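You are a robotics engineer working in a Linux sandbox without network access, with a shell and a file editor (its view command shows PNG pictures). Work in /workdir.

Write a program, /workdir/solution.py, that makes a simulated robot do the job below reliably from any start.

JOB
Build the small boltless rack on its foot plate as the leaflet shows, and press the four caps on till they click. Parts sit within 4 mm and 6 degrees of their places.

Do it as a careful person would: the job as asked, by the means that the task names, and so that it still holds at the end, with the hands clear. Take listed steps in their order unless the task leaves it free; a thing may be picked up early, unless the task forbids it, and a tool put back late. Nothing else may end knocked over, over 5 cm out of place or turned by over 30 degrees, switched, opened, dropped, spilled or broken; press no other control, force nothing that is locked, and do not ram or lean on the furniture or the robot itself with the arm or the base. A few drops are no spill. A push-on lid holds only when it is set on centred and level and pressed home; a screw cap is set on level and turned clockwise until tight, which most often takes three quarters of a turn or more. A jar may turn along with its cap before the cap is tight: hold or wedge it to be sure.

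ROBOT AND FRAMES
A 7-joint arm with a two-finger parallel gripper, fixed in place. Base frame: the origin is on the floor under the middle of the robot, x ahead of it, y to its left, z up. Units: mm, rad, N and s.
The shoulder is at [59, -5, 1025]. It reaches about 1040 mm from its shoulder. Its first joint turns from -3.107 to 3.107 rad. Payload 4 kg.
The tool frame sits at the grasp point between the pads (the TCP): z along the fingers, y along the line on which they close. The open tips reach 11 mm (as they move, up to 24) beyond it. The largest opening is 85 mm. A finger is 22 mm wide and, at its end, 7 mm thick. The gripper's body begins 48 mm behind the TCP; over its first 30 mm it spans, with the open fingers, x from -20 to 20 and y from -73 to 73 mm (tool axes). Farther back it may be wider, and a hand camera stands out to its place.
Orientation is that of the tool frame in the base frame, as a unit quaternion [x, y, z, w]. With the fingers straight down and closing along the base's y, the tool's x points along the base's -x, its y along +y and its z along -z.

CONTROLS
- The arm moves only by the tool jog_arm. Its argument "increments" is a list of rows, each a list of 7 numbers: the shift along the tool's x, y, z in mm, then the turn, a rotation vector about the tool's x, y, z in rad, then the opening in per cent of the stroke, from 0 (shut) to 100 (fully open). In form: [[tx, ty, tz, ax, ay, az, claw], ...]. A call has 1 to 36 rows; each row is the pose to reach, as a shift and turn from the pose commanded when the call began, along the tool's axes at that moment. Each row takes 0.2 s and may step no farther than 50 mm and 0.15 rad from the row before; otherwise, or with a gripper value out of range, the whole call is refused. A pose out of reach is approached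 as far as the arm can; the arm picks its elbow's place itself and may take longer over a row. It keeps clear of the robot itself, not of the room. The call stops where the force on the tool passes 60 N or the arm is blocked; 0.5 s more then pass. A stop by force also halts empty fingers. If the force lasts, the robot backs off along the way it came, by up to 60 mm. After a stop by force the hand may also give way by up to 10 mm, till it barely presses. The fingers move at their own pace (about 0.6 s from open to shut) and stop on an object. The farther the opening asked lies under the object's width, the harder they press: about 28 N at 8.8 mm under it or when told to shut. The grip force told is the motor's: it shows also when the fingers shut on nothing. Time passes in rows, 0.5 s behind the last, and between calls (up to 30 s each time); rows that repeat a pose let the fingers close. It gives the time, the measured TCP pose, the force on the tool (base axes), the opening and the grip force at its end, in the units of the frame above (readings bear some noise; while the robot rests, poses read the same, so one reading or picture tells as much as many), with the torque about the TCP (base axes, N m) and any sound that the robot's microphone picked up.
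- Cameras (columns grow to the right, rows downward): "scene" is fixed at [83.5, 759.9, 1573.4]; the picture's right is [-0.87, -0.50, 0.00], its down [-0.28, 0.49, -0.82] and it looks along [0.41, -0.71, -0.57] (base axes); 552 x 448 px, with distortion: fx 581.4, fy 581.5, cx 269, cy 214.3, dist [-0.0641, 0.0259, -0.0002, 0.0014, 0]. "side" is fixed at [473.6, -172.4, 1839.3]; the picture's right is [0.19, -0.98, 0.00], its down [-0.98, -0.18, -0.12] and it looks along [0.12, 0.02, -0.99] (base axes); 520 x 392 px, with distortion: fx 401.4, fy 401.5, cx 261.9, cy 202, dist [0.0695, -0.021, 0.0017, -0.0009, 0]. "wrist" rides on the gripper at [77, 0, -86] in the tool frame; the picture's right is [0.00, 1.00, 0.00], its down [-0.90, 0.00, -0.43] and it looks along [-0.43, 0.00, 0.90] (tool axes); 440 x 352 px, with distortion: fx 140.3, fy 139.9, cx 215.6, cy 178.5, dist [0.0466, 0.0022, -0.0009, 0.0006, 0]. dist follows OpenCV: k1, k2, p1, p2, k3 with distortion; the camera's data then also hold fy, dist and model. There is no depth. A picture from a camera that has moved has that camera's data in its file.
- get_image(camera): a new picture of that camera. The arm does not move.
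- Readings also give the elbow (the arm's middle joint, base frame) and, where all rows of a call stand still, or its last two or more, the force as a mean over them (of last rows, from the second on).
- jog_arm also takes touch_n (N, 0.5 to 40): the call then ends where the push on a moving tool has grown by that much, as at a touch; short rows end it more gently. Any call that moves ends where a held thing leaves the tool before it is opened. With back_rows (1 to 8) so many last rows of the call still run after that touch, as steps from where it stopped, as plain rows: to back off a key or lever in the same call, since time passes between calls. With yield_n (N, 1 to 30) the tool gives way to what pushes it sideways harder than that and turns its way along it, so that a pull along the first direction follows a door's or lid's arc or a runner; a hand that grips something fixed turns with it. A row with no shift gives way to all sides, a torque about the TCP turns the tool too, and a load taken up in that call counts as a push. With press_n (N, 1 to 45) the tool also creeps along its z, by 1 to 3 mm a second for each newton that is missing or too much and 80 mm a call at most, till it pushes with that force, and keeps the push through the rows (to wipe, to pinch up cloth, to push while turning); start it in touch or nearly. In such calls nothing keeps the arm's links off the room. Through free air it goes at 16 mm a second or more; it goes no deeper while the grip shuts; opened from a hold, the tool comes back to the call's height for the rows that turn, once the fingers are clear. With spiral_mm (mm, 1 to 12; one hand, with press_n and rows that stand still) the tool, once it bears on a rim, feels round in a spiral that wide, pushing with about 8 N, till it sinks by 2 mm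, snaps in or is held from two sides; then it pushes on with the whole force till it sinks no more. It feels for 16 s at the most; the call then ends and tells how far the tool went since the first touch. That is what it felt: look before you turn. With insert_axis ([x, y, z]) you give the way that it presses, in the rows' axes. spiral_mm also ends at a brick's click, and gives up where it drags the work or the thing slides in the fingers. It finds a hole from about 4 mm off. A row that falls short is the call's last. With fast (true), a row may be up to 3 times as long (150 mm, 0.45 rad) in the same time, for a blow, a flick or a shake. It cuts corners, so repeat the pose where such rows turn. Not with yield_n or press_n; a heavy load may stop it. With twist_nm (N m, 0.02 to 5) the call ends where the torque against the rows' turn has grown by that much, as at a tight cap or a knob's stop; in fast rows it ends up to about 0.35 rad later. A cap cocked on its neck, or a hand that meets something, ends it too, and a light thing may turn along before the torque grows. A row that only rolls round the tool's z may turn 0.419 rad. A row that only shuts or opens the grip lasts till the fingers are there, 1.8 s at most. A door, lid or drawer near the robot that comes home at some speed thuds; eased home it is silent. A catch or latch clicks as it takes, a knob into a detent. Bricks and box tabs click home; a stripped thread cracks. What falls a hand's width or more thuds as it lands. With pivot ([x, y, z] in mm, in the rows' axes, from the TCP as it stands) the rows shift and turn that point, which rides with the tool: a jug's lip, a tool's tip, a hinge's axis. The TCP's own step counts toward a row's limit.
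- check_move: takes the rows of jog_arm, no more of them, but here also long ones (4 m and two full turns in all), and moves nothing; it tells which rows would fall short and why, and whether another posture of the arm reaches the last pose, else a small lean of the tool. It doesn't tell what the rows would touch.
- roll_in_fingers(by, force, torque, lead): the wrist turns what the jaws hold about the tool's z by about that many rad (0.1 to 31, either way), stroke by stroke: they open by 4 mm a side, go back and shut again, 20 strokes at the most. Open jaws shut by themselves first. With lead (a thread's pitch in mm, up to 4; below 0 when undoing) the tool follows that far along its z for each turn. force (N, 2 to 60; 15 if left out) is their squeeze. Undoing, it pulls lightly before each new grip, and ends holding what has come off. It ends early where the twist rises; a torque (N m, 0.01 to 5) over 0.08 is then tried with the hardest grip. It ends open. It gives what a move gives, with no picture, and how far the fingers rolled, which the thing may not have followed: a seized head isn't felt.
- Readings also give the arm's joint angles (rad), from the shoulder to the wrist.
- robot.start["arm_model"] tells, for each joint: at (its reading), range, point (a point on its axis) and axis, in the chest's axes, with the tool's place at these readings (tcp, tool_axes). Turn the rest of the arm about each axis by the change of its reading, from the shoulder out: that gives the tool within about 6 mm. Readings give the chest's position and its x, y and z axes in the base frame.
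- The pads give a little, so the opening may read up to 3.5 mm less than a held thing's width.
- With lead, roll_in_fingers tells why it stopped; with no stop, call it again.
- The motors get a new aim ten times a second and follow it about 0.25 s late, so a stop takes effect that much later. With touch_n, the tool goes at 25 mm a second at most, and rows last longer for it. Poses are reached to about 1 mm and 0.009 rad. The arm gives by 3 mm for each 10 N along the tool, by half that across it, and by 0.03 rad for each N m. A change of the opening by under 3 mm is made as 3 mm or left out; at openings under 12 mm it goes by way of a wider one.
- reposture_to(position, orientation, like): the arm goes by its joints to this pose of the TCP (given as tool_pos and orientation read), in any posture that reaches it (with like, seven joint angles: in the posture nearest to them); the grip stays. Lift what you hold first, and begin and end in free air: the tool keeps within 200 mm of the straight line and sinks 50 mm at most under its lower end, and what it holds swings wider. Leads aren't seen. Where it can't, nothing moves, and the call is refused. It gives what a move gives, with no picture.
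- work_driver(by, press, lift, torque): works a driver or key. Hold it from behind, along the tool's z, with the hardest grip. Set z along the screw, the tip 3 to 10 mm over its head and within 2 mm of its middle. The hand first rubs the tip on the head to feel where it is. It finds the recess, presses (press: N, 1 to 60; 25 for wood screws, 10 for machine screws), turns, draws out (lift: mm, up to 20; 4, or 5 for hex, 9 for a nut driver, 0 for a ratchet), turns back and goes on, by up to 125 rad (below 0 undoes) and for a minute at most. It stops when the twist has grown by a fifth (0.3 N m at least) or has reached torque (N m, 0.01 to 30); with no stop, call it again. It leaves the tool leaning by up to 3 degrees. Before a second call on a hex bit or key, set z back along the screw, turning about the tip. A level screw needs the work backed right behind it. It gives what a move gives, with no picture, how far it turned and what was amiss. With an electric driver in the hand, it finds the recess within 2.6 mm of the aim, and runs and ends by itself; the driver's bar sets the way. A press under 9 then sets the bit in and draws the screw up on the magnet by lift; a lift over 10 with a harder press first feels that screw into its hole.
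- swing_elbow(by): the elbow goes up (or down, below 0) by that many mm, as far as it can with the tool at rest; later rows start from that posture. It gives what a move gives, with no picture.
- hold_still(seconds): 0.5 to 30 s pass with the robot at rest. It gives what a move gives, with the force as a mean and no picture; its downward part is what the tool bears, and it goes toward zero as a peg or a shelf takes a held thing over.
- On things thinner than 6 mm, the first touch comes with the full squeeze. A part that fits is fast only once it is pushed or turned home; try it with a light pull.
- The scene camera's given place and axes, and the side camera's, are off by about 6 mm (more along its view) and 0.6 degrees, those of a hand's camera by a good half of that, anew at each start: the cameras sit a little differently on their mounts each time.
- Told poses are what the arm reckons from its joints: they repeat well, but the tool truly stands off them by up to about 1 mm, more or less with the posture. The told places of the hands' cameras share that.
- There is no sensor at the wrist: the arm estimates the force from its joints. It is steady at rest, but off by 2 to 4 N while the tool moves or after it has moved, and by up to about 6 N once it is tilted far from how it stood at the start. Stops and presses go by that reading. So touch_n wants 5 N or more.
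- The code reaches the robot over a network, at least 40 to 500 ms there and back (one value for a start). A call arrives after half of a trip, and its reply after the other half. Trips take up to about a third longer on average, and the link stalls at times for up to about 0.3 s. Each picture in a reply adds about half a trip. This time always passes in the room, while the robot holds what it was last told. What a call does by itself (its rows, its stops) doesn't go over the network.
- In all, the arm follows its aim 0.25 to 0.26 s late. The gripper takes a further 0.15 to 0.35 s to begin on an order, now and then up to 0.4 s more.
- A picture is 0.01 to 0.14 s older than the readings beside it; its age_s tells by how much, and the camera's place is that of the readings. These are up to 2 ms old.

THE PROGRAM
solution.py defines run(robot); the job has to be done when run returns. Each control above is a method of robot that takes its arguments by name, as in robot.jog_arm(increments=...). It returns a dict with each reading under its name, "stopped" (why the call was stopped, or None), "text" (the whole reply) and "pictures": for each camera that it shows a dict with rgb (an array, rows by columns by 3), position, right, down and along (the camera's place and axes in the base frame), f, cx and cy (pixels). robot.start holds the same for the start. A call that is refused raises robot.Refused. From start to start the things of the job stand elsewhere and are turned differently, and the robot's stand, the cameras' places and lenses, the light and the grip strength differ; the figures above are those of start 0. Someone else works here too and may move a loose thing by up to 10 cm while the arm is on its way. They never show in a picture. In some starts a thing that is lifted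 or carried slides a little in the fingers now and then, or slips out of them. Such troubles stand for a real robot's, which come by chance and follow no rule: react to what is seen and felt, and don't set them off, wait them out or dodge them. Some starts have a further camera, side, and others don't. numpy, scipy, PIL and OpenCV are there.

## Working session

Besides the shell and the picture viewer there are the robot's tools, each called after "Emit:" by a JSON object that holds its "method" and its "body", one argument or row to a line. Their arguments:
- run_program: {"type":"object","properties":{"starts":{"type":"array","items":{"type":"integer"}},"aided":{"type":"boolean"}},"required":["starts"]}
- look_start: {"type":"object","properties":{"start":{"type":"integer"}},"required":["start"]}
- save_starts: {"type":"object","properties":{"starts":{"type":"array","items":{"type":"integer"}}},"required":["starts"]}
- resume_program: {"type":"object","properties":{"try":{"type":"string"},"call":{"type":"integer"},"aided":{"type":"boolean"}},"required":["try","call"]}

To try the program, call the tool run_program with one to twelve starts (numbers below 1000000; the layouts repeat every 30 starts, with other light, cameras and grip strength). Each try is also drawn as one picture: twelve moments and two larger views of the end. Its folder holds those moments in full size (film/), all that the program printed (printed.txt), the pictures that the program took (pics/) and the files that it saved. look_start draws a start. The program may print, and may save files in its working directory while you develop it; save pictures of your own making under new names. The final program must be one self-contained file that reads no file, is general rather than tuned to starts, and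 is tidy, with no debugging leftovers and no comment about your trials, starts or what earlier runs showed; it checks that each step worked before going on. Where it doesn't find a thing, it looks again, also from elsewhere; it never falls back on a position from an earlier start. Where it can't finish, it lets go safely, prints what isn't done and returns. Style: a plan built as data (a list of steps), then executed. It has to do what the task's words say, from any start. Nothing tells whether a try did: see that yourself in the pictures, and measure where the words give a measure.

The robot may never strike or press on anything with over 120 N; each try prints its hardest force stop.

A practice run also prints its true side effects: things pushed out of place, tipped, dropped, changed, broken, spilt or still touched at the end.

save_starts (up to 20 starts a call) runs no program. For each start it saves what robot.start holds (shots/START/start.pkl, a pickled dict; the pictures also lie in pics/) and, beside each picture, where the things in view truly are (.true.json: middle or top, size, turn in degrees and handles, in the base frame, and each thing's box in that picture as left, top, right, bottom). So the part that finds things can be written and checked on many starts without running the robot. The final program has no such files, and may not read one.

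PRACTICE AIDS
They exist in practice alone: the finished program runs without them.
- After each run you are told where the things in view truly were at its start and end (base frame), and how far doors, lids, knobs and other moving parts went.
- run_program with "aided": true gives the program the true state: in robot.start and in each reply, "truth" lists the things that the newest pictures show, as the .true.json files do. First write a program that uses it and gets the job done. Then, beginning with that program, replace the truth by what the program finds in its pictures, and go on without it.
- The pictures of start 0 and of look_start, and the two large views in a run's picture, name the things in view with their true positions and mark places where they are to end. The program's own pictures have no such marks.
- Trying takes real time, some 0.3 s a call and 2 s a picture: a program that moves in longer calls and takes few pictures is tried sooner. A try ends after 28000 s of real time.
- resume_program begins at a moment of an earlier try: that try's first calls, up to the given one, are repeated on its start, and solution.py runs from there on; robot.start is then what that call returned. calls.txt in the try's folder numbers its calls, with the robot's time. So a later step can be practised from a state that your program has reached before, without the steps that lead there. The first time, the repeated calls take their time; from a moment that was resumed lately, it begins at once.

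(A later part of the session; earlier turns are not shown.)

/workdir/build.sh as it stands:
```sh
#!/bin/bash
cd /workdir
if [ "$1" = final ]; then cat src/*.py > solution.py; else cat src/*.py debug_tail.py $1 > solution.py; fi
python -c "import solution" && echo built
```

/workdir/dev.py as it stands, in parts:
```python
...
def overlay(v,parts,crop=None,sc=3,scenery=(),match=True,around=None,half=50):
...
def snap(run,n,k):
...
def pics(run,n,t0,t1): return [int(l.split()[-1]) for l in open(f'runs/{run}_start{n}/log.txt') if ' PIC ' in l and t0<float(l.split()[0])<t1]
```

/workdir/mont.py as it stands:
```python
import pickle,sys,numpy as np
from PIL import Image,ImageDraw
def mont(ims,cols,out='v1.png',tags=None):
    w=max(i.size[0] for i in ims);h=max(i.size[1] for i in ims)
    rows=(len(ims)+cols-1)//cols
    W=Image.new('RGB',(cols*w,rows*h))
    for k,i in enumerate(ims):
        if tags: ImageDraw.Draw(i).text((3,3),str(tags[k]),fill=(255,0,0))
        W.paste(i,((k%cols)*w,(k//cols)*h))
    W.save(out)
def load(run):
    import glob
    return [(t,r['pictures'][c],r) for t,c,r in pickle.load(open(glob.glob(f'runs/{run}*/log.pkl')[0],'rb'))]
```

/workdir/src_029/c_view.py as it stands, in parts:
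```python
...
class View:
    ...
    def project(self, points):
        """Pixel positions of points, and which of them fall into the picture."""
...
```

```bash
cd /workdir; cat /tmp/a.txt | tail -1; awk '$1>=700 && $1<=900' runs/029_start178/log.txt | grep -v PIC | cut -c1-170 | head -70
```

```text
029:182 33s missing {} [('post', [438, 192, 756])] minq [0.85, 0.87, 0.95]
 700.2    .240 jog 4  [564.0, 41.8, 950.8] F [1.7, -2.4, -2.1] w 26.9 q3 -0.1 mean force: [1.71, -2.39, -2.07]
 703.1    .241 jog 11 {'touch_n': 7} [565.0, 40.3, 929.6] F [0.6, -4.2, 0.2] w 26.9 q3 -0.1 stopped in row 11: the force on the tool changed by as much as was asked; the 
 703.1   feel True left [0.6, -0.4, 4.6] [0.0, 0.3, 0.1]
 704.7    .242 jog 3  [564.1, 40.0, 929.7] F [2.5, -3.3, -0.1] w 33.9 q3 -0.1 mean force: [2.08, -3.45, -0.07]
 706.9    .243 jog 8  [564.4, 40.0, 974.3] F [-0.1, -1.6, -3.2] w 34.4 q3 -0.1 mean force: [-0.15, -1.83, -2.9]
 711.5    .244 jog 20  [499.9, 143.5, 977.7] F [-0.2, -3.7, -2.5] w 34.4 q3 -0.1 mean force: [-0.16, -3.46, -2.38]
 715.0    .246 jog 14  [516.0, -74.8, 977.7] F [0.6, 0.1, -1.9] w 34.4 q3 0.1 mean force: [0.58, -0.07, -1.87]
 715.0   rack foot [0.1, -0.2] q0.82/91 ; cap [0.1, -1.2] q0.73/115 ; post [-0.0, -0.1] q0.75/117
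 715.0   INSPECT cap mis 1.2 -
 715.0 PUT cap (-1, -1)
 715.0  TAKE [566. 637. 748.] contact [0.  0.  8.5] close 0 lean 34/34 roll 0.40 open 49.0 final
 718.4    .248 jog 3  [516.0, -74.8, 977.6] F [0.6, 0.1, -1.8] w 49.3 q3 0.1 mean force: [0.6, 0.12, -1.85]
 726.4    .249 jog 36  [623.2, 253.1, 938.2] F [1.0, -1.5, -0.9] w 49.3 q3 -0.2 mean force: [1.09, -1.92, -1.16]
 734.0    .250 jog 35  [552.5, 636.1, 813.3] F [1.5, -3.2, -2.6] w 49.3 q3 -0.3 mean force: [1.79, -3.09, -2.47]
 734.0   confirm cap [-0.0, 0.5, -0.0] [0.0, 0.0, 0.1] [ 1.    0.91 57.03  0.09] -
 736.5    .252 jog 9 {'touch_n': 10} [552.6, 636.7, 768.4] F [2.5, -1.6, -0.3] w 49.3 q3 -0.3 
 736.5   feel False left [-0.2, 0.1, 0.1] [-0.2, 0.1, 0.1]
 738.3    .253 jog 3  [552.5, 636.8, 768.7] F [3.0, -3.2, -1.0] w 27.2 q3 -0.3 mean force: [2.75, -2.56, -0.93]
 740.3    .254 jog 7  [552.2, 636.6, 798.2] F [1.6, -3.0, -3.1] w 27.2 q3 -0.3 mean force: [1.58, -2.97, -2.94]
 748.5    .255 jog 36  [411.3, 423.7, 924.0] F [1.6, -2.5, -0.7] w 27.2 q3 -0.5 mean force: [1.38, -2.34, -0.84]
 756.3    .256 jog 36  [413.9, 222.6, 976.3] F [1.9, -3.6, -1.7] w 27.2 q3 -0.1 mean force: [1.71, -3.48, -1.89]
 759.9    .257 jog 15  [410.9, 208.3, 950.8] F [1.0, -4.4, -2.8] w 26.9 q3 -0.0 mean force: [0.93, -4.58, -2.75]
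 759.9   held cap pre - fit [-0.1, 0.1, 0.0] [0.0, 0.0, 0.0] [ 0.46  0.79 28.    0.14] post -
 759.9   rack foot [-0.4, -0.3] q0.62/7 ; post [-0.0, -0.0] q0.93/32
 761.5    .259 jog 4  [411.1, 208.3, 949.6] F [0.5, -4.9, -0.9] w 26.9 q3 -0.0 mean force: [0.9, -5.0, -1.15]
 763.4    .260 jog 11 {'touch_n': 7} [411.7, 208.5, 942.1] F [0.2, -4.7, -1.4] w 26.9 q3 -0.0 stopped in row 6: the force on the tool changed by as much as was asked; the
 763.4   feel True left [0.3, -0.1, 18.0] [-0.2, -0.1, 0.1]
 765.0    .261 jog 5  [411.4, 208.5, 950.2] F [0.7, -3.3, 0.0] w 26.9 q3 -0.0 mean force: [0.63, -3.31, 0.04]
 765.0   held cap pre - fit [-0.0, 0.1, 0.0] [0.0, 0.0, 0.0] [ 0.46  0.82 28.    0.1 ] post -
 765.0   rack foot [0.0, 0.0] q0.00/0 ; post [0.1, 0.1] q0.98/31
 767.1    .263 jog 11 {'touch_n': 7} [411.8, 208.7, 941.9] F [0.4, -5.1, -0.1] w 26.9 q3 -0.0 stopped in row 6: the force on the tool changed by as much as was asked; the
 767.1   feel True left [0.2, 0.1, 17.8] [0.2, 0.1, 0.2]
 768.7    .264 jog 5  [411.4, 208.5, 949.7] F [1.3, -5.2, -2.1] w 26.9 q3 -0.0 mean force: [1.18, -5.14, -2.04]
 770.1    .265 jog 4  [412.6, 208.0, 949.7] F [2.0, -4.7, -2.9] w 26.9 q3 -0.0 mean force: [1.98, -4.75, -2.86]
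 771.8    .266 jog 11 {'touch_n': 7} [413.1, 208.0, 942.0] F [1.1, -3.2, -0.5] w 26.9 q3 -0.0 stopped in row 6: the force on the tool changed by as much as was asked; the
 771.8   feel True left [0.6, 0.4, 17.9] [-0.2, -0.1, -0.4]
 773.4    .267 jog 5  [412.7, 207.9, 949.7] F [1.5, -2.6, -1.9] w 26.9 q3 -0.0 mean force: [1.52, -2.7, -1.96]
 775.3    .268 jog 11 {'touch_n': 7} [413.4, 207.8, 942.2] F [1.1, -2.5, -1.9] w 26.9 q3 -0.0 stopped in row 6: the force on the tool changed by as much as was asked; the
 775.3   feel True left [0.5, -1.1, 18.1] [-0.3, -0.1, 0.2]
 776.9    .269 jog 5  [412.7, 207.8, 949.9] F [1.1, -3.7, -1.8] w 26.9 q3 -0.0 mean force: [1.08, -3.75, -1.66]
 776.9   held cap pre - fit [-0.0, 0.0, 1.1] [0.0, 0.0, -0.0] [ 0.52  0.82 28.    0.07] post -
 776.9   rack foot [0.0, 0.0] q0.00/0 ; post [0.2, 0.1] q0.95/31
 778.5    .271 jog 4  [411.8, 210.3, 949.1] F [1.6, -3.3, -1.1] w 26.9 q3 -0.0 mean force: [1.51, -3.34, -1.25]
 780.2    .272 jog 11 {'touch_n': 7} [412.5, 210.3, 942.1] F [1.0, -3.4, 0.8] w 26.9 q3 -0.0 stopped in row 6: the force on the tool changed by as much as was asked; the 
 780.2   feel True left [0.3, 0.2, 19.1] [0.2, 0.1, 0.0]
 781.8    .273 jog 5  [412.3, 210.2, 949.7] F [0.4, -4.3, -0.4] w 26.9 q3 -0.0 mean force: [0.52, -4.27, -0.43]
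 783.2    .274 jog 4  [411.4, 209.7, 949.8] F [2.4, -2.9, -1.3] w 26.9 q3 -0.0 mean force: [2.09, -3.24, -1.25]
 785.1    .275 jog 11 {'touch_n': 7} [411.5, 209.4, 942.1] F [1.3, -3.6, 0.6] w 26.9 q3 -0.0 stopped in row 6: the force on the tool changed by as much as was asked; the 
 785.1   feel True left [0.6, -0.4, 19.1] [-0.2, -0.1, -0.1]
 786.7    .276 jog 5  [411.2, 209.7, 949.9] F [-1.0, -4.7, -1.6] w 26.9 q3 -0.0 mean force: [-0.98, -4.71, -1.65]
 788.0    .277 jog 4  [410.3, 208.7, 950.1] F [0.1, -5.5, -2.0] w 26.9 q3 -0.0 mean force: [0.05, -5.52, -1.97]
 789.8    .278 jog 11 {'touch_n': 7} [410.8, 208.8, 942.1] F [3.1, -4.6, -1.1] w 26.9 q3 -0.0 stopped in row 6: the force on the tool changed by as much as was asked; the
 789.8   feel True left [0.4, 0.3, 19.1] [0.2, 0.1, 0.0]
 791.4    .279 jog 5  [410.4, 208.8, 949.8] F [2.6, -4.1, -0.1] w 26.9 q3 -0.0 mean force: [2.5, -4.06, -0.04]
 792.8    .280 jog 4  [411.2, 207.1, 949.9] F [0.5, -3.1, -1.1] w 26.9 q3 -0.0 mean force: [0.78, -3.3, -1.02]
 794.6    .281 jog 11 {'touch_n': 7} [411.5, 207.2, 942.1] F [1.0, -2.9, -1.2] w 26.9 q3 -0.0 stopped in row 6: the force on the tool changed by as much as was asked; the
 794.6   feel True left [0.1, -0.2, 19.1] [0.2, 0.1, 0.0]
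 796.2    .282 jog 5  [411.1, 207.0, 949.5] F [0.6, -3.3, -3.0] w 26.9 q3 -0.0 mean force: [0.68, -3.22, -2.97]
 796.2   held cap pre - fit [-0.0, 0.0, 0.0] [-0.1, -0.0, -0.0] [ 0.37  0.82 28.    0.07] post -
 796.2   rack foot [0.0, -0.0] q0.41/7 ; post [-0.0, 0.1] q0.95/31
 797.8    .284 jog 4  [413.7, 207.3, 950.7] F [0.2, -2.7, -1.5] w 26.9 q3 -0.0 mean force: [0.28, -2.84, -1.62]
 799.6    .285 jog 12 {'touch_n': 7} [414.6, 207.3, 942.0] F [1.6, -4.5, 0.6] w 26.9 q3 -0.0 stopped in row 6: the force on the tool changed by as much as was asked; the 
 799.6   feel True left [0.8, 0.6, 19.0] [-0.2, -0.2, -0.2]
 801.2    .286 jog 5  [414.1, 207.1, 949.9] F [1.0, -4.2, -1.7] w 26.9 q3 -0.0 mean force: [0.98, -4.17, -1.65]
 802.6    .287 jog 4  [415.2, 208.2, 949.7] F [0.3, -4.5, -1.4] w 26.9 q3 -0.0 mean force: [0.39, -4.35, -1.34]
 804.4    .288 jog 11 {'touch_n': 7} [414.6, 207.8, 941.9] F [2.5, -3.4, -1.5] w 26.9 q3 -0.0 stopped in row 6: the force on the tool changed by as much as was asked; the
 804.4   feel True left [-0.0, -0.4, 18.9] [0.1, -0.0, 0.3]
 806.0    .289 jog 5  [414.6, 207.8, 949.8] F [1.4, -3.1, -1.0] w 26.9 q3 -0.0 mean force: [1.31, -3.04, -0.91]
 807.4    .290 jog 4  [413.8, 209.7, 949.7] F [0.5, -5.3, -3.2] w 26.9 q3 -0.0 mean force: [0.48, -5.31, -3.13]
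 809.0    .291 jog 11 {'touch_n': 7} [414.8, 210.3, 942.7] F [1.9, -5.0, 1.7] w 26.9 q3 -0.0 stopped in row 5: the force on the tool changed by as much as was asked; the 
```

```bash
cd /workdir; cat src/e_plan.py
```

```text
# ---------------------------------------------------------------- grips and paths

UPPER_ARM, FOREARM, HAND_LENGTH = 420.8, 314.4, 309.5
CAMERA_PLACE = np.array([77.0, 0, -86])
FACING_OUT = np.diag([1.0, -1, -1])
MAX_LEAN, END_OPENING = 1.17, 30
METRIC = np.array([600, 1, 1, 250, 250, 200])

# G is the tool's pose in the part's frame, contact the point between the pads, and roll a small turn about that point
# for the pick alone; final tells a move onto the rack from one onto the table.
Grips = namedtuple('Grips', 'G width contact cost')
Move = namedtuple('Move', 'part G width contact roll opening rise goal final')


@functools.cache
def hand_points(opening):
    """Points on the hand at an opening, and the room that each should keep."""
    fingers = finger_boxes(opening)
    groups = [(skin(fingers[:4], 7.5), 0), (skin(fingers[4:], 14), 2),
              (skin(body_boxes(opening) + CAMERA_BOXES, 18), 4)]
    return np.concatenate([p for p, _ in groups]), np.concatenate([np.full(len(p), r) for p, r in groups])


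@functools.cache
def grips(shape):
    """All the tool poses, in a shape's frame, in which the pads can hold it."""
    places = {
        POST: [(axis, 20, (0, 0, z)) for axis in (0, 1) for z in (148, 136, 80, 50, 20)] + [(1, 20, (0, 0, 115))],
        BEAM: [(axis, width, (x, 0, 12)) for axis, width in ((1, 12), (2, 24)) for x in (0, -30, 30, -60, 60, -88, 88)],
        DECK: [(0, 3, (x, y, 24)) for x in (0, -85.3, 85.3) for y in (0, -20, 20, -38, 38)],
        CAP: [(axis, width, (0, 0, 8.5)) for axis, width in ((0, 27), (1, 27), (2, 17))]}[shape]
    depths = {POST: (-3, 2, 8, 16), BEAM: (-4.6, -2.2, 0, 4, 9), DECK: (0, 5, 10), CAP: (-6, -3, 0, 3, 5.5)}[shape]
    solid, body = Boxes([(np.eye(4), shape.solid)]), Boxes([(np.eye(4), shape.boxes if shape is DECK else shape.solid)])
    pad = np.array([(x, 0, -z) for x in centred(-11, 11, 2.2) for z in centred(0, 37, 2.2)])
    rows = []
    for (axis, width, contact), sign, depth in itertools.product(places, (1, -1), depths):
        closing, first = sign * np.eye(3)[axis], np.eye(3)[(axis + 1) % 3]
        tip = tip_reach(width)
        along = np.array([turn(closing, angle) @ first for angle in np.arange(32) * np.pi / 16])
        G = np.array([pose(np.c_[np.cross(closing, z), closing, z], contact - z * (tip - depth)) for z in along])
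        free = solid.distance(each(G, hand_points(width + 2)[0]), 5).min(1) > 0.5
        hand = Boxes([(np.eye(4), np.array(body_boxes(width) + CAMERA_BOXES))])
        free &= hand.distance(each(np.linalg.inv(G), shape.points), 5).min(1) > 3
        area = (body.distance(each(G, pad + tip * Z), 1) < 0).sum(1) * 2.2 ** 2
        rows += [(g, width, contact, 200 / a) for g, a in zip(G[free], area[free]) if a > 95]
    return Grips(*(np.array(column, float) for column in zip(*rows)))


@functools.cache
def end_grips():
    """Tool poses, in the deck's frame, in which the pads hold an end of its sheet by the faces; each with a cost."""
    rows = []
    for end, side, yaw, closing in itertools.product((-1, 1), (-35, 0, 35), 0.25 * np.arange(-3, 4), (Z, -Z)):
        along = turn(Z, yaw) @ X * -end
        tips = np.array([end * (89 + 11 * abs(math.sin(yaw))), side, SHEET_LEVEL])
        G = pose(np.c_[np.cross(closing, along), closing, along], tips - along * tip_reach(3))
        rows.append((G, abs(np.cross(tips, along)[2]) / 40 + abs(yaw)))
    return [np.array(column) for column in zip(*rows)]


def hang(tool, G):
    """How far a tool pose must be raised for a deck in the end grip G to reach no deeper than its ribs did."""
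    return tool[2, 3] - apply(tool @ inv(G), DECK.corners)[:, 2].min() - 35


def resting_poses(shape):
    """The ways in which a shape can be set down on the table to be gripped anew, each with a cost."""
    upright, over = [(np.eye(3), 0)], [(turn(X, np.pi), 1)]
    sideways, on_end = ([(turn(axis, sign * np.pi / 2), 1) for sign in (-1, 1)] for axis in (X, Y))
    lies = {POST: upright + sideways + [(turn(Y, sign * (np.pi / 2 - 0.08)), 1.5) for sign in (-1, 1)],
            BEAM: upright + sideways + over + on_end,
            DECK: upright,
            CAP: upright + sideways + over + on_end}[shape]
    poses = []
    for (R, cost), yaw in itertools.product(lies, np.arange(12) * np.pi / 6):
        T = pose(turn(Z, yaw) @ R) @ shift(-shape.middle)
        poses.append((raised(T, TABLE - apply(T, shape.corners)[:, 2].min()), cost))
    return poses


class Planner:
    """Chooses grips and paths that the arm can reach and that keep clear of the parts."""

    def __init__(self, shoulder, parts):
        self.shoulder, self.parts = shoulder, parts
        self.visited, self.tried = [], []  # where the part in work has lain, and the tool poses used on it

    def posture(self, Ts):
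        """Joint angles with the elbow up, the distance of the wrist, and the places of elbow and wrist."""
        wrist = Ts[:, :3, 3] - HAND_LENGTH * Ts[:, :3, 2]
        w = wrist - self.shoulder
        span = np.linalg.norm(w, axis=1)
        q1 = np.arctan2(w[:, 1], w[:, 0])
        q4 = np.arccos(np.clip((span ** 2 - UPPER_ARM ** 2 - FOREARM ** 2) / (2 * UPPER_ARM * FOREARM), -1, 1))
        q2 = np.arccos(w[:, 2] / span) - np.arctan2(FOREARM * np.sin(q4), UPPER_ARM + FOREARM * np.cos(q4))
        zero = np.zeros_like(q1)
        out, left = np.c_[np.cos(q1), np.sin(q1), zero], np.c_[-np.sin(q1), np.cos(q1), zero]
        forearm = out * np.sin(q2 + q4)[:, None] + Z * np.cos(q2 + q4)[:, None]
        M = np.stack([np.cross(left, forearm), left, forearm], 1) @ Ts[:, :3, :3] * (-1, -1, 1)
        q = np.c_[q1, q2, zero, q4, -np.arctan2(M[:, 1, 2], M[:, 0, 2]), np.arccos(np.clip(M[:, 2, 2], -1, 1)),
                  -np.arctan2(M[:, 2, 1], -M[:, 2, 0])]
        return q, span, wrist - FOREARM * forearm, wrist

    def strain(self, Ts):
        """How awkward tool poses are for the arm; infinite where it cannot safely take them."""
        q, span, _, _ = self.posture(Ts)
        q = np.c_[q[:, :4], np.abs(q[:, 4:])]
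        lean = np.arccos(np.clip(-Ts[:, 2, 2], -1, 1))
        cost = (2 * ramp(span, 680, 728) ** 2 + ramp(q[:, 1], 0.3, 0.1) + ramp(q[:, 5], 0.7, 0.3)
                + ramp(q[:, 5], 1.7, 1.95) + 0.1 * q[:, 6] + ramp(q[:, 6], 2.1, 2.8) + ramp(q[:, 4], 1.0, 2.0))
        able = ((span < 728) & (q[:, 1] > 0.02) & (q[:, 3] < 2.4) & (q[:, 4] < 2.0) & (q[:, 5] > 0.28)
                & (q[:, 5] < 1.95) & (q[:, 6] < 2.8) & (lean < MAX_LEAN))
        return np.where(able, cost + 0.8 * lean ** 2, np.inf)

    def room(self, *left_out):
        """The solid boxes of all known parts but the given ones."""
        return Boxes([(p.T, p.shape.solid) for p in self.parts if p not in left_out])

    def clearance(self, Ts, opening, room, load=None):
        """Least distance of hand, arm and load (points in the tool frame) from the room and the table."""
        points, keep = hand_points(round(opening))
        if load is not None:
            points, keep = np.r_[points, load], np.r_[keep, np.zeros(len(load))]
        points = each(Ts, points)
        hand = (np.minimum(room.distance(points, 30), points[..., 2] - TABLE + 0.5) - keep).min(1)
        _, _, elbow, wrist = self.posture(Ts)
        links = np.concatenate([each(Ts, -np.outer(spaced(190, HAND_LENGTH, 30), Z)), np.stack(
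            [wrist + (elbow - wrist) * share for share in np.linspace(0.1, 0.7, 7)], 1)], 1)
        return np.minimum(hand, np.minimum(room.distance(links, 90), links[..., 2] - TABLE).min(1) - 60)

    def polar(self, point):
        """Bearing and radius of a point from the shoulder."""
        p = point - self.shoulder
        return math.atan2(p[1], p[0]), math.hypot(*p[:2])

    def coordinates(self, T):
        """Bearing, radius, height, two angles of lean and the roll of a tool pose."""
        bearing, radius = self.polar(T[:3, 3])
        R = turn(Z, -bearing) @ T[:3, :3]
        lean = aligning(-Z, R[:, 2])
        upright = lean.T @ R
        return np.r_[bearing, radius, T[2, 3], rotvec(lean)[:2], math.atan2(upright[1, 0], upright[0, 0])]

    def poses(self, coordinates):
        """The tool poses that have these coordinates."""
        bearing, radius, height, lean_x, lean_y, roll = np.atleast_2d(coordinates).T
        R = (Rotation.from_rotvec(np.outer(bearing, Z)) * Rotation.from_rotvec(np.c_[lean_x, lean_y, 0 * roll])
             * Rotation.from_rotvec(np.outer(roll, Z)))
        Ts = np.tile(np.eye(4), (len(roll), 1, 1))
        Ts[:, :3, :3] = R.as_matrix() @ FACING_OUT
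        Ts[:, :3, 3] = np.c_[self.shoulder[:2] + radius[:, None] * np.c_[np.cos(bearing), np.sin(bearing)], height]
        return Ts

    def route(self, start, goal, opening, room, load=None):
        """Corners (as coordinates) of a short free path between two tool poses, or None.

        The room to spare must grow with the way from either end, least of all on the way straight up.
        """
        a, b = self.coordinates(start), self.coordinates(goal)
        at_a, at_b = (min(c, 0.7 * c) for c in self.clearance(np.array([start, goal]), opening, room, load))

        def length(p, q):
            return np.linalg.norm((q - p) * METRIC, axis=-1)

        def allowed(path):
            Ts = self.poses(path)
            good = np.isfinite(self.strain(Ts)) | (np.minimum(length(path, a), length(path, b)) < 30)
            from_a, from_b = (np.linalg.norm((path - end) * METRIC * (1, 1, 0.08, 1, 1, 1), axis=1) for end in (a, b))
            need = np.minimum(18, np.minimum(at_a + 0.15 * from_a, at_b + 0.15 * from_b)) - 1
            good[good] = self.clearance(Ts[good], opening, room, load) > need[good]
            return good

        def free(p, q):
            path = np.linspace(p, q, math.ceil(length(p, q) / 14) + 1)
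            Ts = self.poses(path)
            smooth = np.abs(np.diff(self.posture(Ts)[0][:, 6])).max(initial=0) < 1
            return smooth and allowed(path[::4]).all() and allowed(path).all()

        def vias(end):
            options = np.array([[end[0], end[1] - pull, end[2] + rise, *turned]
                                for rise in (30, 70, 120, 180, 240, 310) for pull in (0, 60, 140, 240)
                                for turned in (end[3:], (0, -0.4, end[5] / 2), (0, -0.8, end[5] / 2))])
            return np.r_[[end], options[allowed(options)]]

        outs, ins = vias(a), vias(b)
        out_free = functools.cache(lambda i: i == 0 or free(a, outs[i]))
        in_free = functools.cache(lambda j: j == 0 or free(ins[j], b))
        cost = length(outs, a)[:, None] + length(outs[:, None], ins[None]) + length(ins, b)[None]
        cost += 0.5 * (outs[:, None, 2] + ins[None, :, 2])
        tries = 0
        for i, j in zip(*np.unravel_index(np.argsort(cost, None), cost.shape)):
            if out_free(i) and in_free(j):
                if free(outs[i], ins[j]):
                    return [a] + [outs[i]] * int(i > 0) + [ins[j]] * int(j > 0) + [b]
                tries += 1
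                if tries > 700:
                    break
        return None

    def viewpoints(self, point, height, opening):
        """Free tool poses from which the camera sees a point aslant, from its right and from its left."""
        bearing, radius = self.polar(point)
        for side in (-1, 1):
            options = np.array([(bearing + side * 120 / radius, radius - back, point[2] + height + more, 0, -lean, 0)
                                for more in (0, 30, 60, 100, 140, 190)
                                for back, lean in ((0, -0.2), (40, 0), (80, 0), (110, 0.3), (150, 0.6))])
            Ts = self.poses(options)
            cost = self.strain(Ts) + options[:, 2] / 60
            cost[self.clearance(Ts, opening, self.room()) < 22] = np.inf
            if np.isfinite(cost.min()):
                yield Ts[cost.argmin()]

    def pressing_pose(self, cap):
        """The tool pose in which the tips of the shut fingers bear on the middle of a cap."""
        top = apply(cap.T, CAP.high * Z)
        Ts = self.poses([(self.polar(top)[0], 0, 0, 0, -lean, roll)
                         for lean in (0, 0.1, 0.2, 0.3, 0.4, 0.6) for roll in (0, -1.5, 1.5)])
        corners = each(Ts, [(x, y, tip_reach(0)) for x in (-11, 11) for y in (-7.5, 7.5)])
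        lowest = corners[..., 2] < corners[..., 2].min(1, keepdims=True) + 0.5
        Ts[:, :3, 3] += top - (corners * lowest[..., None]).sum(1) / lowest.sum(1, keepdims=True)
        cost = self.strain(raised(Ts, 15)) + self.strain(raised(Ts, -15)) + 1.5 * np.abs(Ts[:, :2, 2]).sum(1)
        cost[self.clearance(raised(Ts, 3), 0, self.room(cap)) < 2] = np.inf
        return Ts[cost.argmin()] if np.isfinite(cost.min()) else None

    @staticmethod
    def rise(shape, T, tool):
        """How far the open hand must go up from its grip to be well clear of the part."""
        return max(45.0, apply(T, shape.corners)[:, 2].max() - tool[2, 3] + 50)

    def approachable(self, part, T, tool, width, slacks, least_rise=0.0):
        """The widest opening with which the hand can come down on a part at pose T, or None."""
        rise = max(least_rise, self.rise(part.shape, T, tool))
        column = np.array([raised(tool, h) for h in spaced(0, rise, 12)])
        if not np.isfinite(self.strain(column)).all():
            return None
        room = self.room(part)
        if self.clearance(column[:1], width, room)[0] < 1.5:
            return None
        itself = Boxes([(T, part.shape.solid)])
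        for slack in slacks:
            opening = max(13, width + 2 * slack)
            if self.clearance(column, opening, room).min() > 1.5 and \
                    itself.distance(each(column, hand_points(round(opening))[0]), 5).min() > 0.5:
                return opening
        return None

    def liftable(self, part):
        """Whether nothing lies on a part."""
        room, points = self.room(part), apply(part.T, part.shape.points)
        return all(room.distance(points + h * Z, 5).min() > -3 for h in (8, 16, 24, 32))

    def holding_cost(self, shape, T, g):
        """Cost of each grip for a part at pose T: the arm's strain, the weight's leverage and earlier tries of it."""
        tools = T @ g.G
        lever = np.linalg.norm(((g.contact - shape.middle) @ T[:3, :3].T)[:, :2], axis=1)
        repeats = sum((np.linalg.norm(tools[:, :3, 3] - past[:3, 3], axis=1) < 40)
                      & (np.linalg.norm(tools[:, :3, :3] - past[:3, :3], axis=(1, 2)) < 0.75) for past in self.tried)
        return self.strain(tools) + lever / 70 + 2 * repeats

    def picks(self, part):
        """The grips that the arm can take on a part, with their rolls and costs.

        A hand that is rolled or turned a little gets farther, and the part squares itself as the fingers close.
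        """
        g, rows = grips(part.shape), []
        twists = [(g.G[:, :3, 0] * angle, abs(angle)) for angle in 0.08 * np.arange(-6, 7)]
        if part.shape is CAP:
            up = np.tile(part.T[2, :3], (len(g.G), 1))
            twists += [(up * angle, abs(angle) / 2) for angle in (-0.4, -0.2, 0.2, 0.4)]
        for twist, size in twists:
            R = Rotation.from_rotvec(twist).as_matrix()
            rolls = np.tile(np.eye(4), (len(R), 1, 1))
            rolls[:, :3, :3], rolls[:, :3, 3] = R, g.contact - np.einsum('nij,nj->ni', R, g.contact)
            rolled = g._replace(G=rolls @ g.G)
            costs = self.holding_cost(part.shape, part.T, rolled) + 0.3 * self.strain(raised(part.T @ rolled.G, 50))
            able = np.flatnonzero(np.isfinite(costs))
            rows.append((able, rolls[able], (costs + g.cost)[able] + 3 * (size > 0) + 15 * size))
        return [np.concatenate(column) for column in zip(*rows)]

    def place_costs(self, shape, goal, hover):
        """Cost of each grip at a goal; the camera should see the foot and the slots of a post."""
        g = grips(shape)
        cost = self.holding_cost(shape, goal, g) + 0.3 * self.strain(raised(goal @ g.G, hover))
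        if shape is POST:
            offset = (g.G[:, :3, :3] @ CAMERA_PLACE + g.G[:, :3, 3])[:, :2]
            cost += 2 * ramp((offset * unit(g.G[:, :2, 0])).sum(1), 70, 10) + np.abs(g.contact[:, 2] - 134) / 25
            cost += 0.8 * np.abs(g.G[:, 1, 1])
        return cost

    def options(self, part, goals, hover, final):
        """Yields (cost, move) for ways to bring a part to one of the goals, each given as (pose, cost).

        The cheapest come first, and no grip comes more than three times.
        """
        g = grips(part.shape)
        chosen, rolls, pick = self.picks(part)
        tools = part.T @ rolls @ g.G[chosen]
        costs = np.array([pick + extra + (self.place_costs(part.shape, goal, hover) if final else
                                          self.holding_cost(part.shape, goal, g))[chosen] for goal, extra in goals])
        opening = functools.cache(lambda j: self.approachable(
            part, part.T, tools[j], g.width[chosen[j]], (11, 7, 4, 2.5)))
        placeable = functools.cache(lambda i, k: self.approachable(
            part, goals[i][0], goals[i][0] @ g.G[k], g.width[k], (3.5,), hover))
        order = np.unravel_index(np.argsort(costs, None)[:np.isfinite(costs).sum()], costs.shape)
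        offered = Counter()
        for i, j in itertools.islice(((i, j) for i, j in zip(*order) if offered[chosen[j]] < 3 and opening(j)), 3000):
            if placeable(i, k := chosen[j]):
                offered[k] += 1
                yield costs[i, j], Move(part, g.G[k], g.width[k], g.contact[k], rolls[j], opening(j),
                                        self.rise(part.shape, part.T, tools[j]), goals[i][0], final)

    def connected(self, options, hover):
        """The first of the options whose part can also be carried from where it is to its goal."""
        for cost, move in itertools.islice(options, 18):
            part = move.part
            start, end = raised(part.T @ move.roll @ move.G, 30), raised(move.goal @ move.G, hover)
            if self.route(start, end, move.width, self.room(part), apply(inv(move.G), part.shape.points)):
                return cost, move
        return np.inf, None

    def free_spots(self, part, table, count=5):
        """Places on the table with most room round them, well within reach."""
        inland = ndimage.distance_transform_edt(table)[::5, ::5] * CELL
        xy = FLOOR_PLAN[::5, ::5]
        radius = np.linalg.norm(xy - self.shoulder[:2], axis=2)
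        room = self.room(part)
        space = np.min([room.distance(at_height(xy, TABLE + z), 170) for z in (10, 60)], 0)
        size = np.linalg.norm(part.shape.high[:2])
        score = np.minimum(np.minimum(space, 1.5 * inland - 30), 130 + size) - 0.25 * np.abs(radius - 540)
        score -= 0.04 * np.linalg.norm(xy - part.centre[:2], axis=2)
        spots = []
        for _ in range(count):
            spots.append(xy[np.unravel_index(score.argmax(), score.shape)])
            score[np.linalg.norm(xy - spots[-1], axis=2) < 90] = -np.inf
        return spots

    def free_rests(self, part, table):
        """Poses in which a part can rest on the table clear of the others, each with a cost."""
        room = self.room(part)
        rests = [(shift((*spot, 0)) @ T, cost)
                 for spot in self.free_spots(part, table) for T, cost in resting_poses(part.shape)]
        return [(T, cost) for T, cost in rests if room.distance(apply(T, part.shape.points)).min() > 25]

    def refuges(self, part, in_hand, width, table):
        """Yields the poses in which the held part can be set down, the handiest first."""
        rests = self.free_rests(part, table)
        costs = [self.strain(T[None] @ inv(in_hand))[0] + cost + gap(T, part.T)[1] for T, cost in rests]
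        for k in np.argsort(costs):
            T = rests[k][0]
            if np.isfinite(costs[k]) and self.approachable(part, T, T @ inv(in_hand), width, (3.5,), 20):
                yield T

    def way_aside(self, part, table):
        """A move that brings a part to a free spot on the table, or None."""
        rests = self.free_rests(part, table)
        return self.connected(self.options(part, rests, 20, False), 20)[1] if rests else None

    def straddles(self, deck, T):
        """Yields (cost, index, tool) for the end grips on a deck at pose T, with the hand tipped up to clear the table.

        The open hand slides on along its fingers, and the deck squares itself in them as it is lifted.
        """
        (G, costs), room = end_grips(), self.room(deck)
        down = -np.sign((T @ G)[:, 2, 1])
        for slope in (0.45, 0.62, 0.75):
            tools = T @ G @ np.array([about(15 * Z, turn(X, -slope * sign)) for sign in down])
            ways = np.array([tools @ shift(-back * Z) for back in (0, 25, 50)] + [raised(tools, h) for h in (60, 160)])
            strain = np.mean([self.strain(way) for way in ways], 0)
            for k in np.flatnonzero(np.isfinite(strain)):
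                if self.clearance(ways[:, k], END_OPENING, room).min() > 1.5:
                    yield strain[k] + costs[k] + 4 * slope, k, tools[k]

    def way_over(self, deck, table):
        """A move that takes a deck which lies upside down by one end and leaves it right way up, or None."""
        rests = self.free_rests(deck, table)
        places = [place for T, _ in rests for place in self.straddles(deck, raised(T, 17))]
        pairs = [(cost + more, k, pick, place) for cost, k, pick in self.straddles(deck, deck.T)
                 for more, j, place in places if j == k]
        offered = Counter()
        for _, k, pick, place in sorted(pairs, key=lambda pair: pair[0]):
            offered[k] += 1
            G = end_grips()[0][k]
            if offered[k] <= 3 and self.route(raised(pick, hang(pick, G) + 15), raised(place, hang(place, G) + 15), 3,
                                              self.room(deck), apply(inv(G), DECK.points)):
                return Move(deck, G, 3, apply(G, 15 * Z), inv(deck.T) @ pick @ inv(G), END_OPENING, 45,
                            place @ inv(G), False)
        return None

    def stopovers(self, part, goals, hover, table):
        """Resting poses on the table, each with the cost of going on from there to a goal."""
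        shape, g = part.shape, grips(part.shape)
        tips = np.array([(x, 0, 24) for x in (-11, 11)])
        onward = np.min([self.place_costs(shape, goal, hover) + extra for goal, extra in goals], 0) + g.cost
        stops = [(T, cost) for T, cost in self.free_rests(part, table)
                 if not any(np.less(gap(T, past), (70, 0.3)).all() for past in self.visited)]
        if not stops:
            return []
        hold = np.array([np.where(each(T @ g.G, tips)[..., 2].min(1) > TABLE + 1,
                                  self.holding_cost(shape, T, g) + cost / 2, np.inf) for T, cost in stops])
        rest = (hold + onward).min(1)
        rest = np.minimum(rest, (hold + (hold + rest[:, None]).min(0) + g.cost).min(1) + 5)
        return [(T, cost + more) for (T, cost), more in zip(stops, rest) if np.isfinite(more)]

    def choose(self, parts, goals, hover, table):
        """The best next move to bring one of the parts to a goal, by way of the table if need be."""
        parts = [p for p in parts if self.liftable(p)] or parts
        best = min((self.connected(self.options(p, goals, hover, True), hover) for p in parts),
                   key=lambda option: option[0], default=(np.inf, None))
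        for part in parts if best[0] > 8 else ():
            stops = self.stopovers(part, goals, hover, table)
            cost, move = self.connected(self.options(part, stops, 20, False), 20) if stops else (np.inf, None)
            best = min(best, (cost + 2 + 4 * len(self.visited), move), key=lambda option: option[0])
        return best[1]
```

```bash
cd /workdir; cat > /tmp/v.py <<'EOF'
exec(open('/workdir/dev.py').read())
ks=pics('029',178,730,800); print(ks)
ims=[]
for k in ks[:3]+ks[-1:]:
    v,parts,held,s=snap('029',178,k)
    c=held.centre if held else np.array([566,637,748.])
    u=v.project(np.array([c]))[0][0]; crop=(int(u[0])-45,int(u[1])-45,int(u[0])+45,int(u[1])+45)
    im=Image.fromarray(np.clip((v.rgb/255.)**0.7*255,0,255).astype('u1')).crop(crop).resize((360,360),Image.BICUBIC)
    ims+= [im, overlay(v,[p for p in parts if np.linalg.norm(p.centre-c)<100],crop,4,parts)]
W=Image.new('RGB',(360*4,720))
for i,im in enumerate(ims): W.paste(im,(360*(i//2),360*(i%2)))
W.save('v1.png')
EOF
python /tmp/v.py; awk '$1>=840 && $1<=1130' runs/029_start178/log.txt | grep -v PIC | grep -v jog | cut -c1-170 | head -30
```

```text
[73, 74, 75, 76, 77]
 844.6   feel True left [0.4, 0.0, 19.0] [-0.2, -0.1, 0.0]
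 846.2 TROUBLE the cap would not go in
 846.2 RECOVER cap 26.9
 855.4   held cap pre - fit [-0.1, 0.0, 0.0] [-0.0, -0.0, -0.0] [ 0.29  0.78 26.    0.12] post -
 860.4   feel True left [-0.1, 0.2, 7.4] [-0.1, 0.2, 0.1]
1030.2   orient cap [195. 523. 748.] up 1.0  0.0/-2.6
1062.9   orient cap [195. 524. 748.] up 1.0  0.0/-12.1
1062.9 SURVEY cpu 34 cam [0.64 2.84 5.53] [-0.58  0.35  0.02] foot[528,168,761] leaf[801,478,837] post[367,370,760] deck[528,168,886] beam[483,128,864] post[403,219,832] 
1062.9 PUT cap (-1, -1)
1062.9  TAKE [195. 524. 748.] contact [0.  0.  8.5] close 1 lean 0/0 roll 0.00 open 49.0 final
1068.2   confirm cap [-0.3, -0.5, 0.0] [0.0, -0.0, 0.0] [ 0.97  0.92 51.37  0.01] -
1070.8   feel False left [-0.2, -0.0, 0.1] [-0.1, 0.1, 0.1]
1080.6   held cap pre - fit [-0.4, -0.1, 0.0] [-0.0, 0.0, 0.0] [ 0.69  0.99 37.04  0.01] post -
1080.6   rack foot [-0.6, -0.6] q0.79/49 ; post [0.1, -0.8] q0.81/101
1085.3   feel True left [0.2, -0.3, 5.0] [0.1, -0.1, 0.0]
1096.1   rack foot [0.8, 0.2] q0.83/67 ; cap [0.5, -0.6] q0.84/115 ; post [0.4, 0.3] q0.71/133
1096.1   INSPECT cap mis 0.7 -
1096.1 PRESS (1, 1)
1104.4   rack foot [-0.6, 0.2] q0.66/100 ; cap [-0.1, -0.0] q0.89/115 ; post [-0.4, 0.4] q0.65/141
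1104.4   INSPECT cap mis 1.8 -
1111.4   feel True left [0.4, 0.1, 10.6] [0.0, -0.3, 0.1]
1117.5 PRESS (-1, 1)
1124.1   rack foot [0.5, 0.0] q0.80/112 ; cap [1.3, 0.0] q0.74/114 ; post [1.1, 0.2] q0.80/65
1124.1   INSPECT cap mis 0.8 -
```

View /workdir/v1.png

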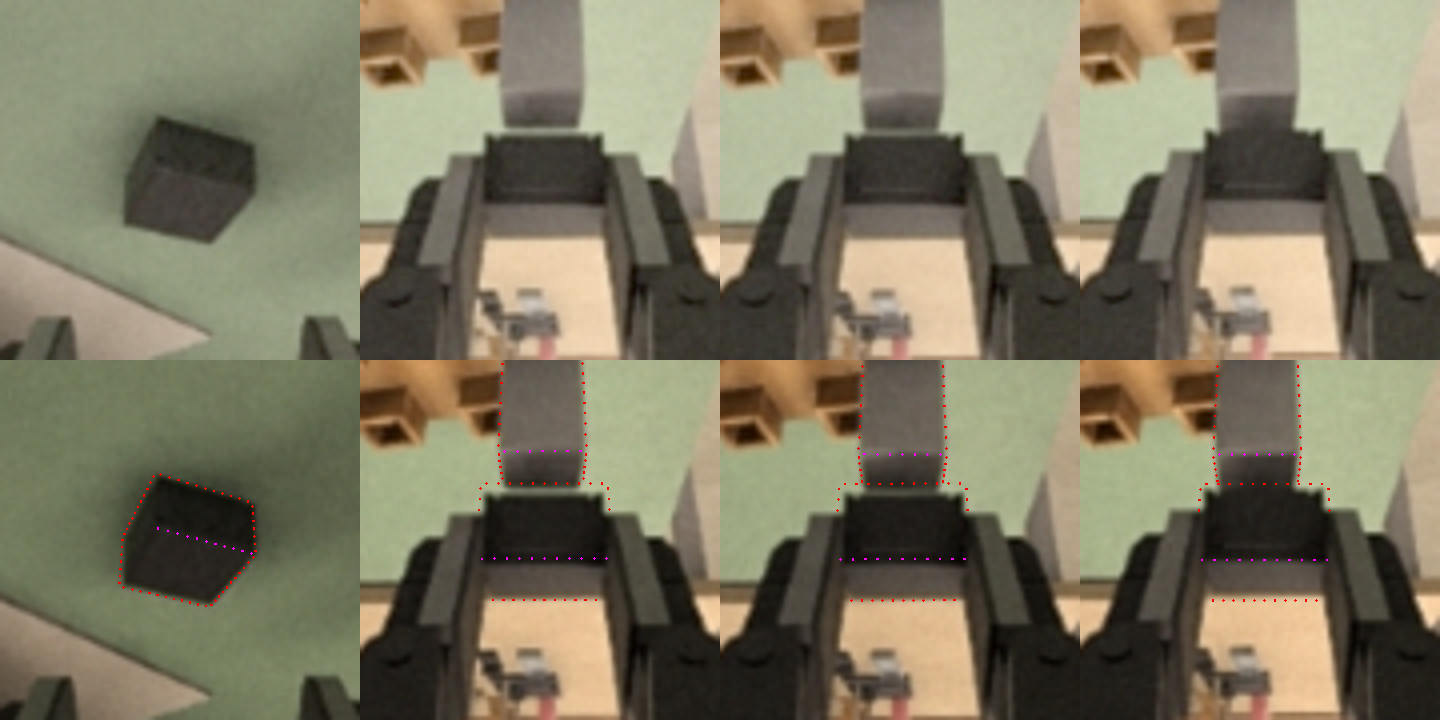

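```bash
cd /workdir; ./build.sh
```

```text
built
```

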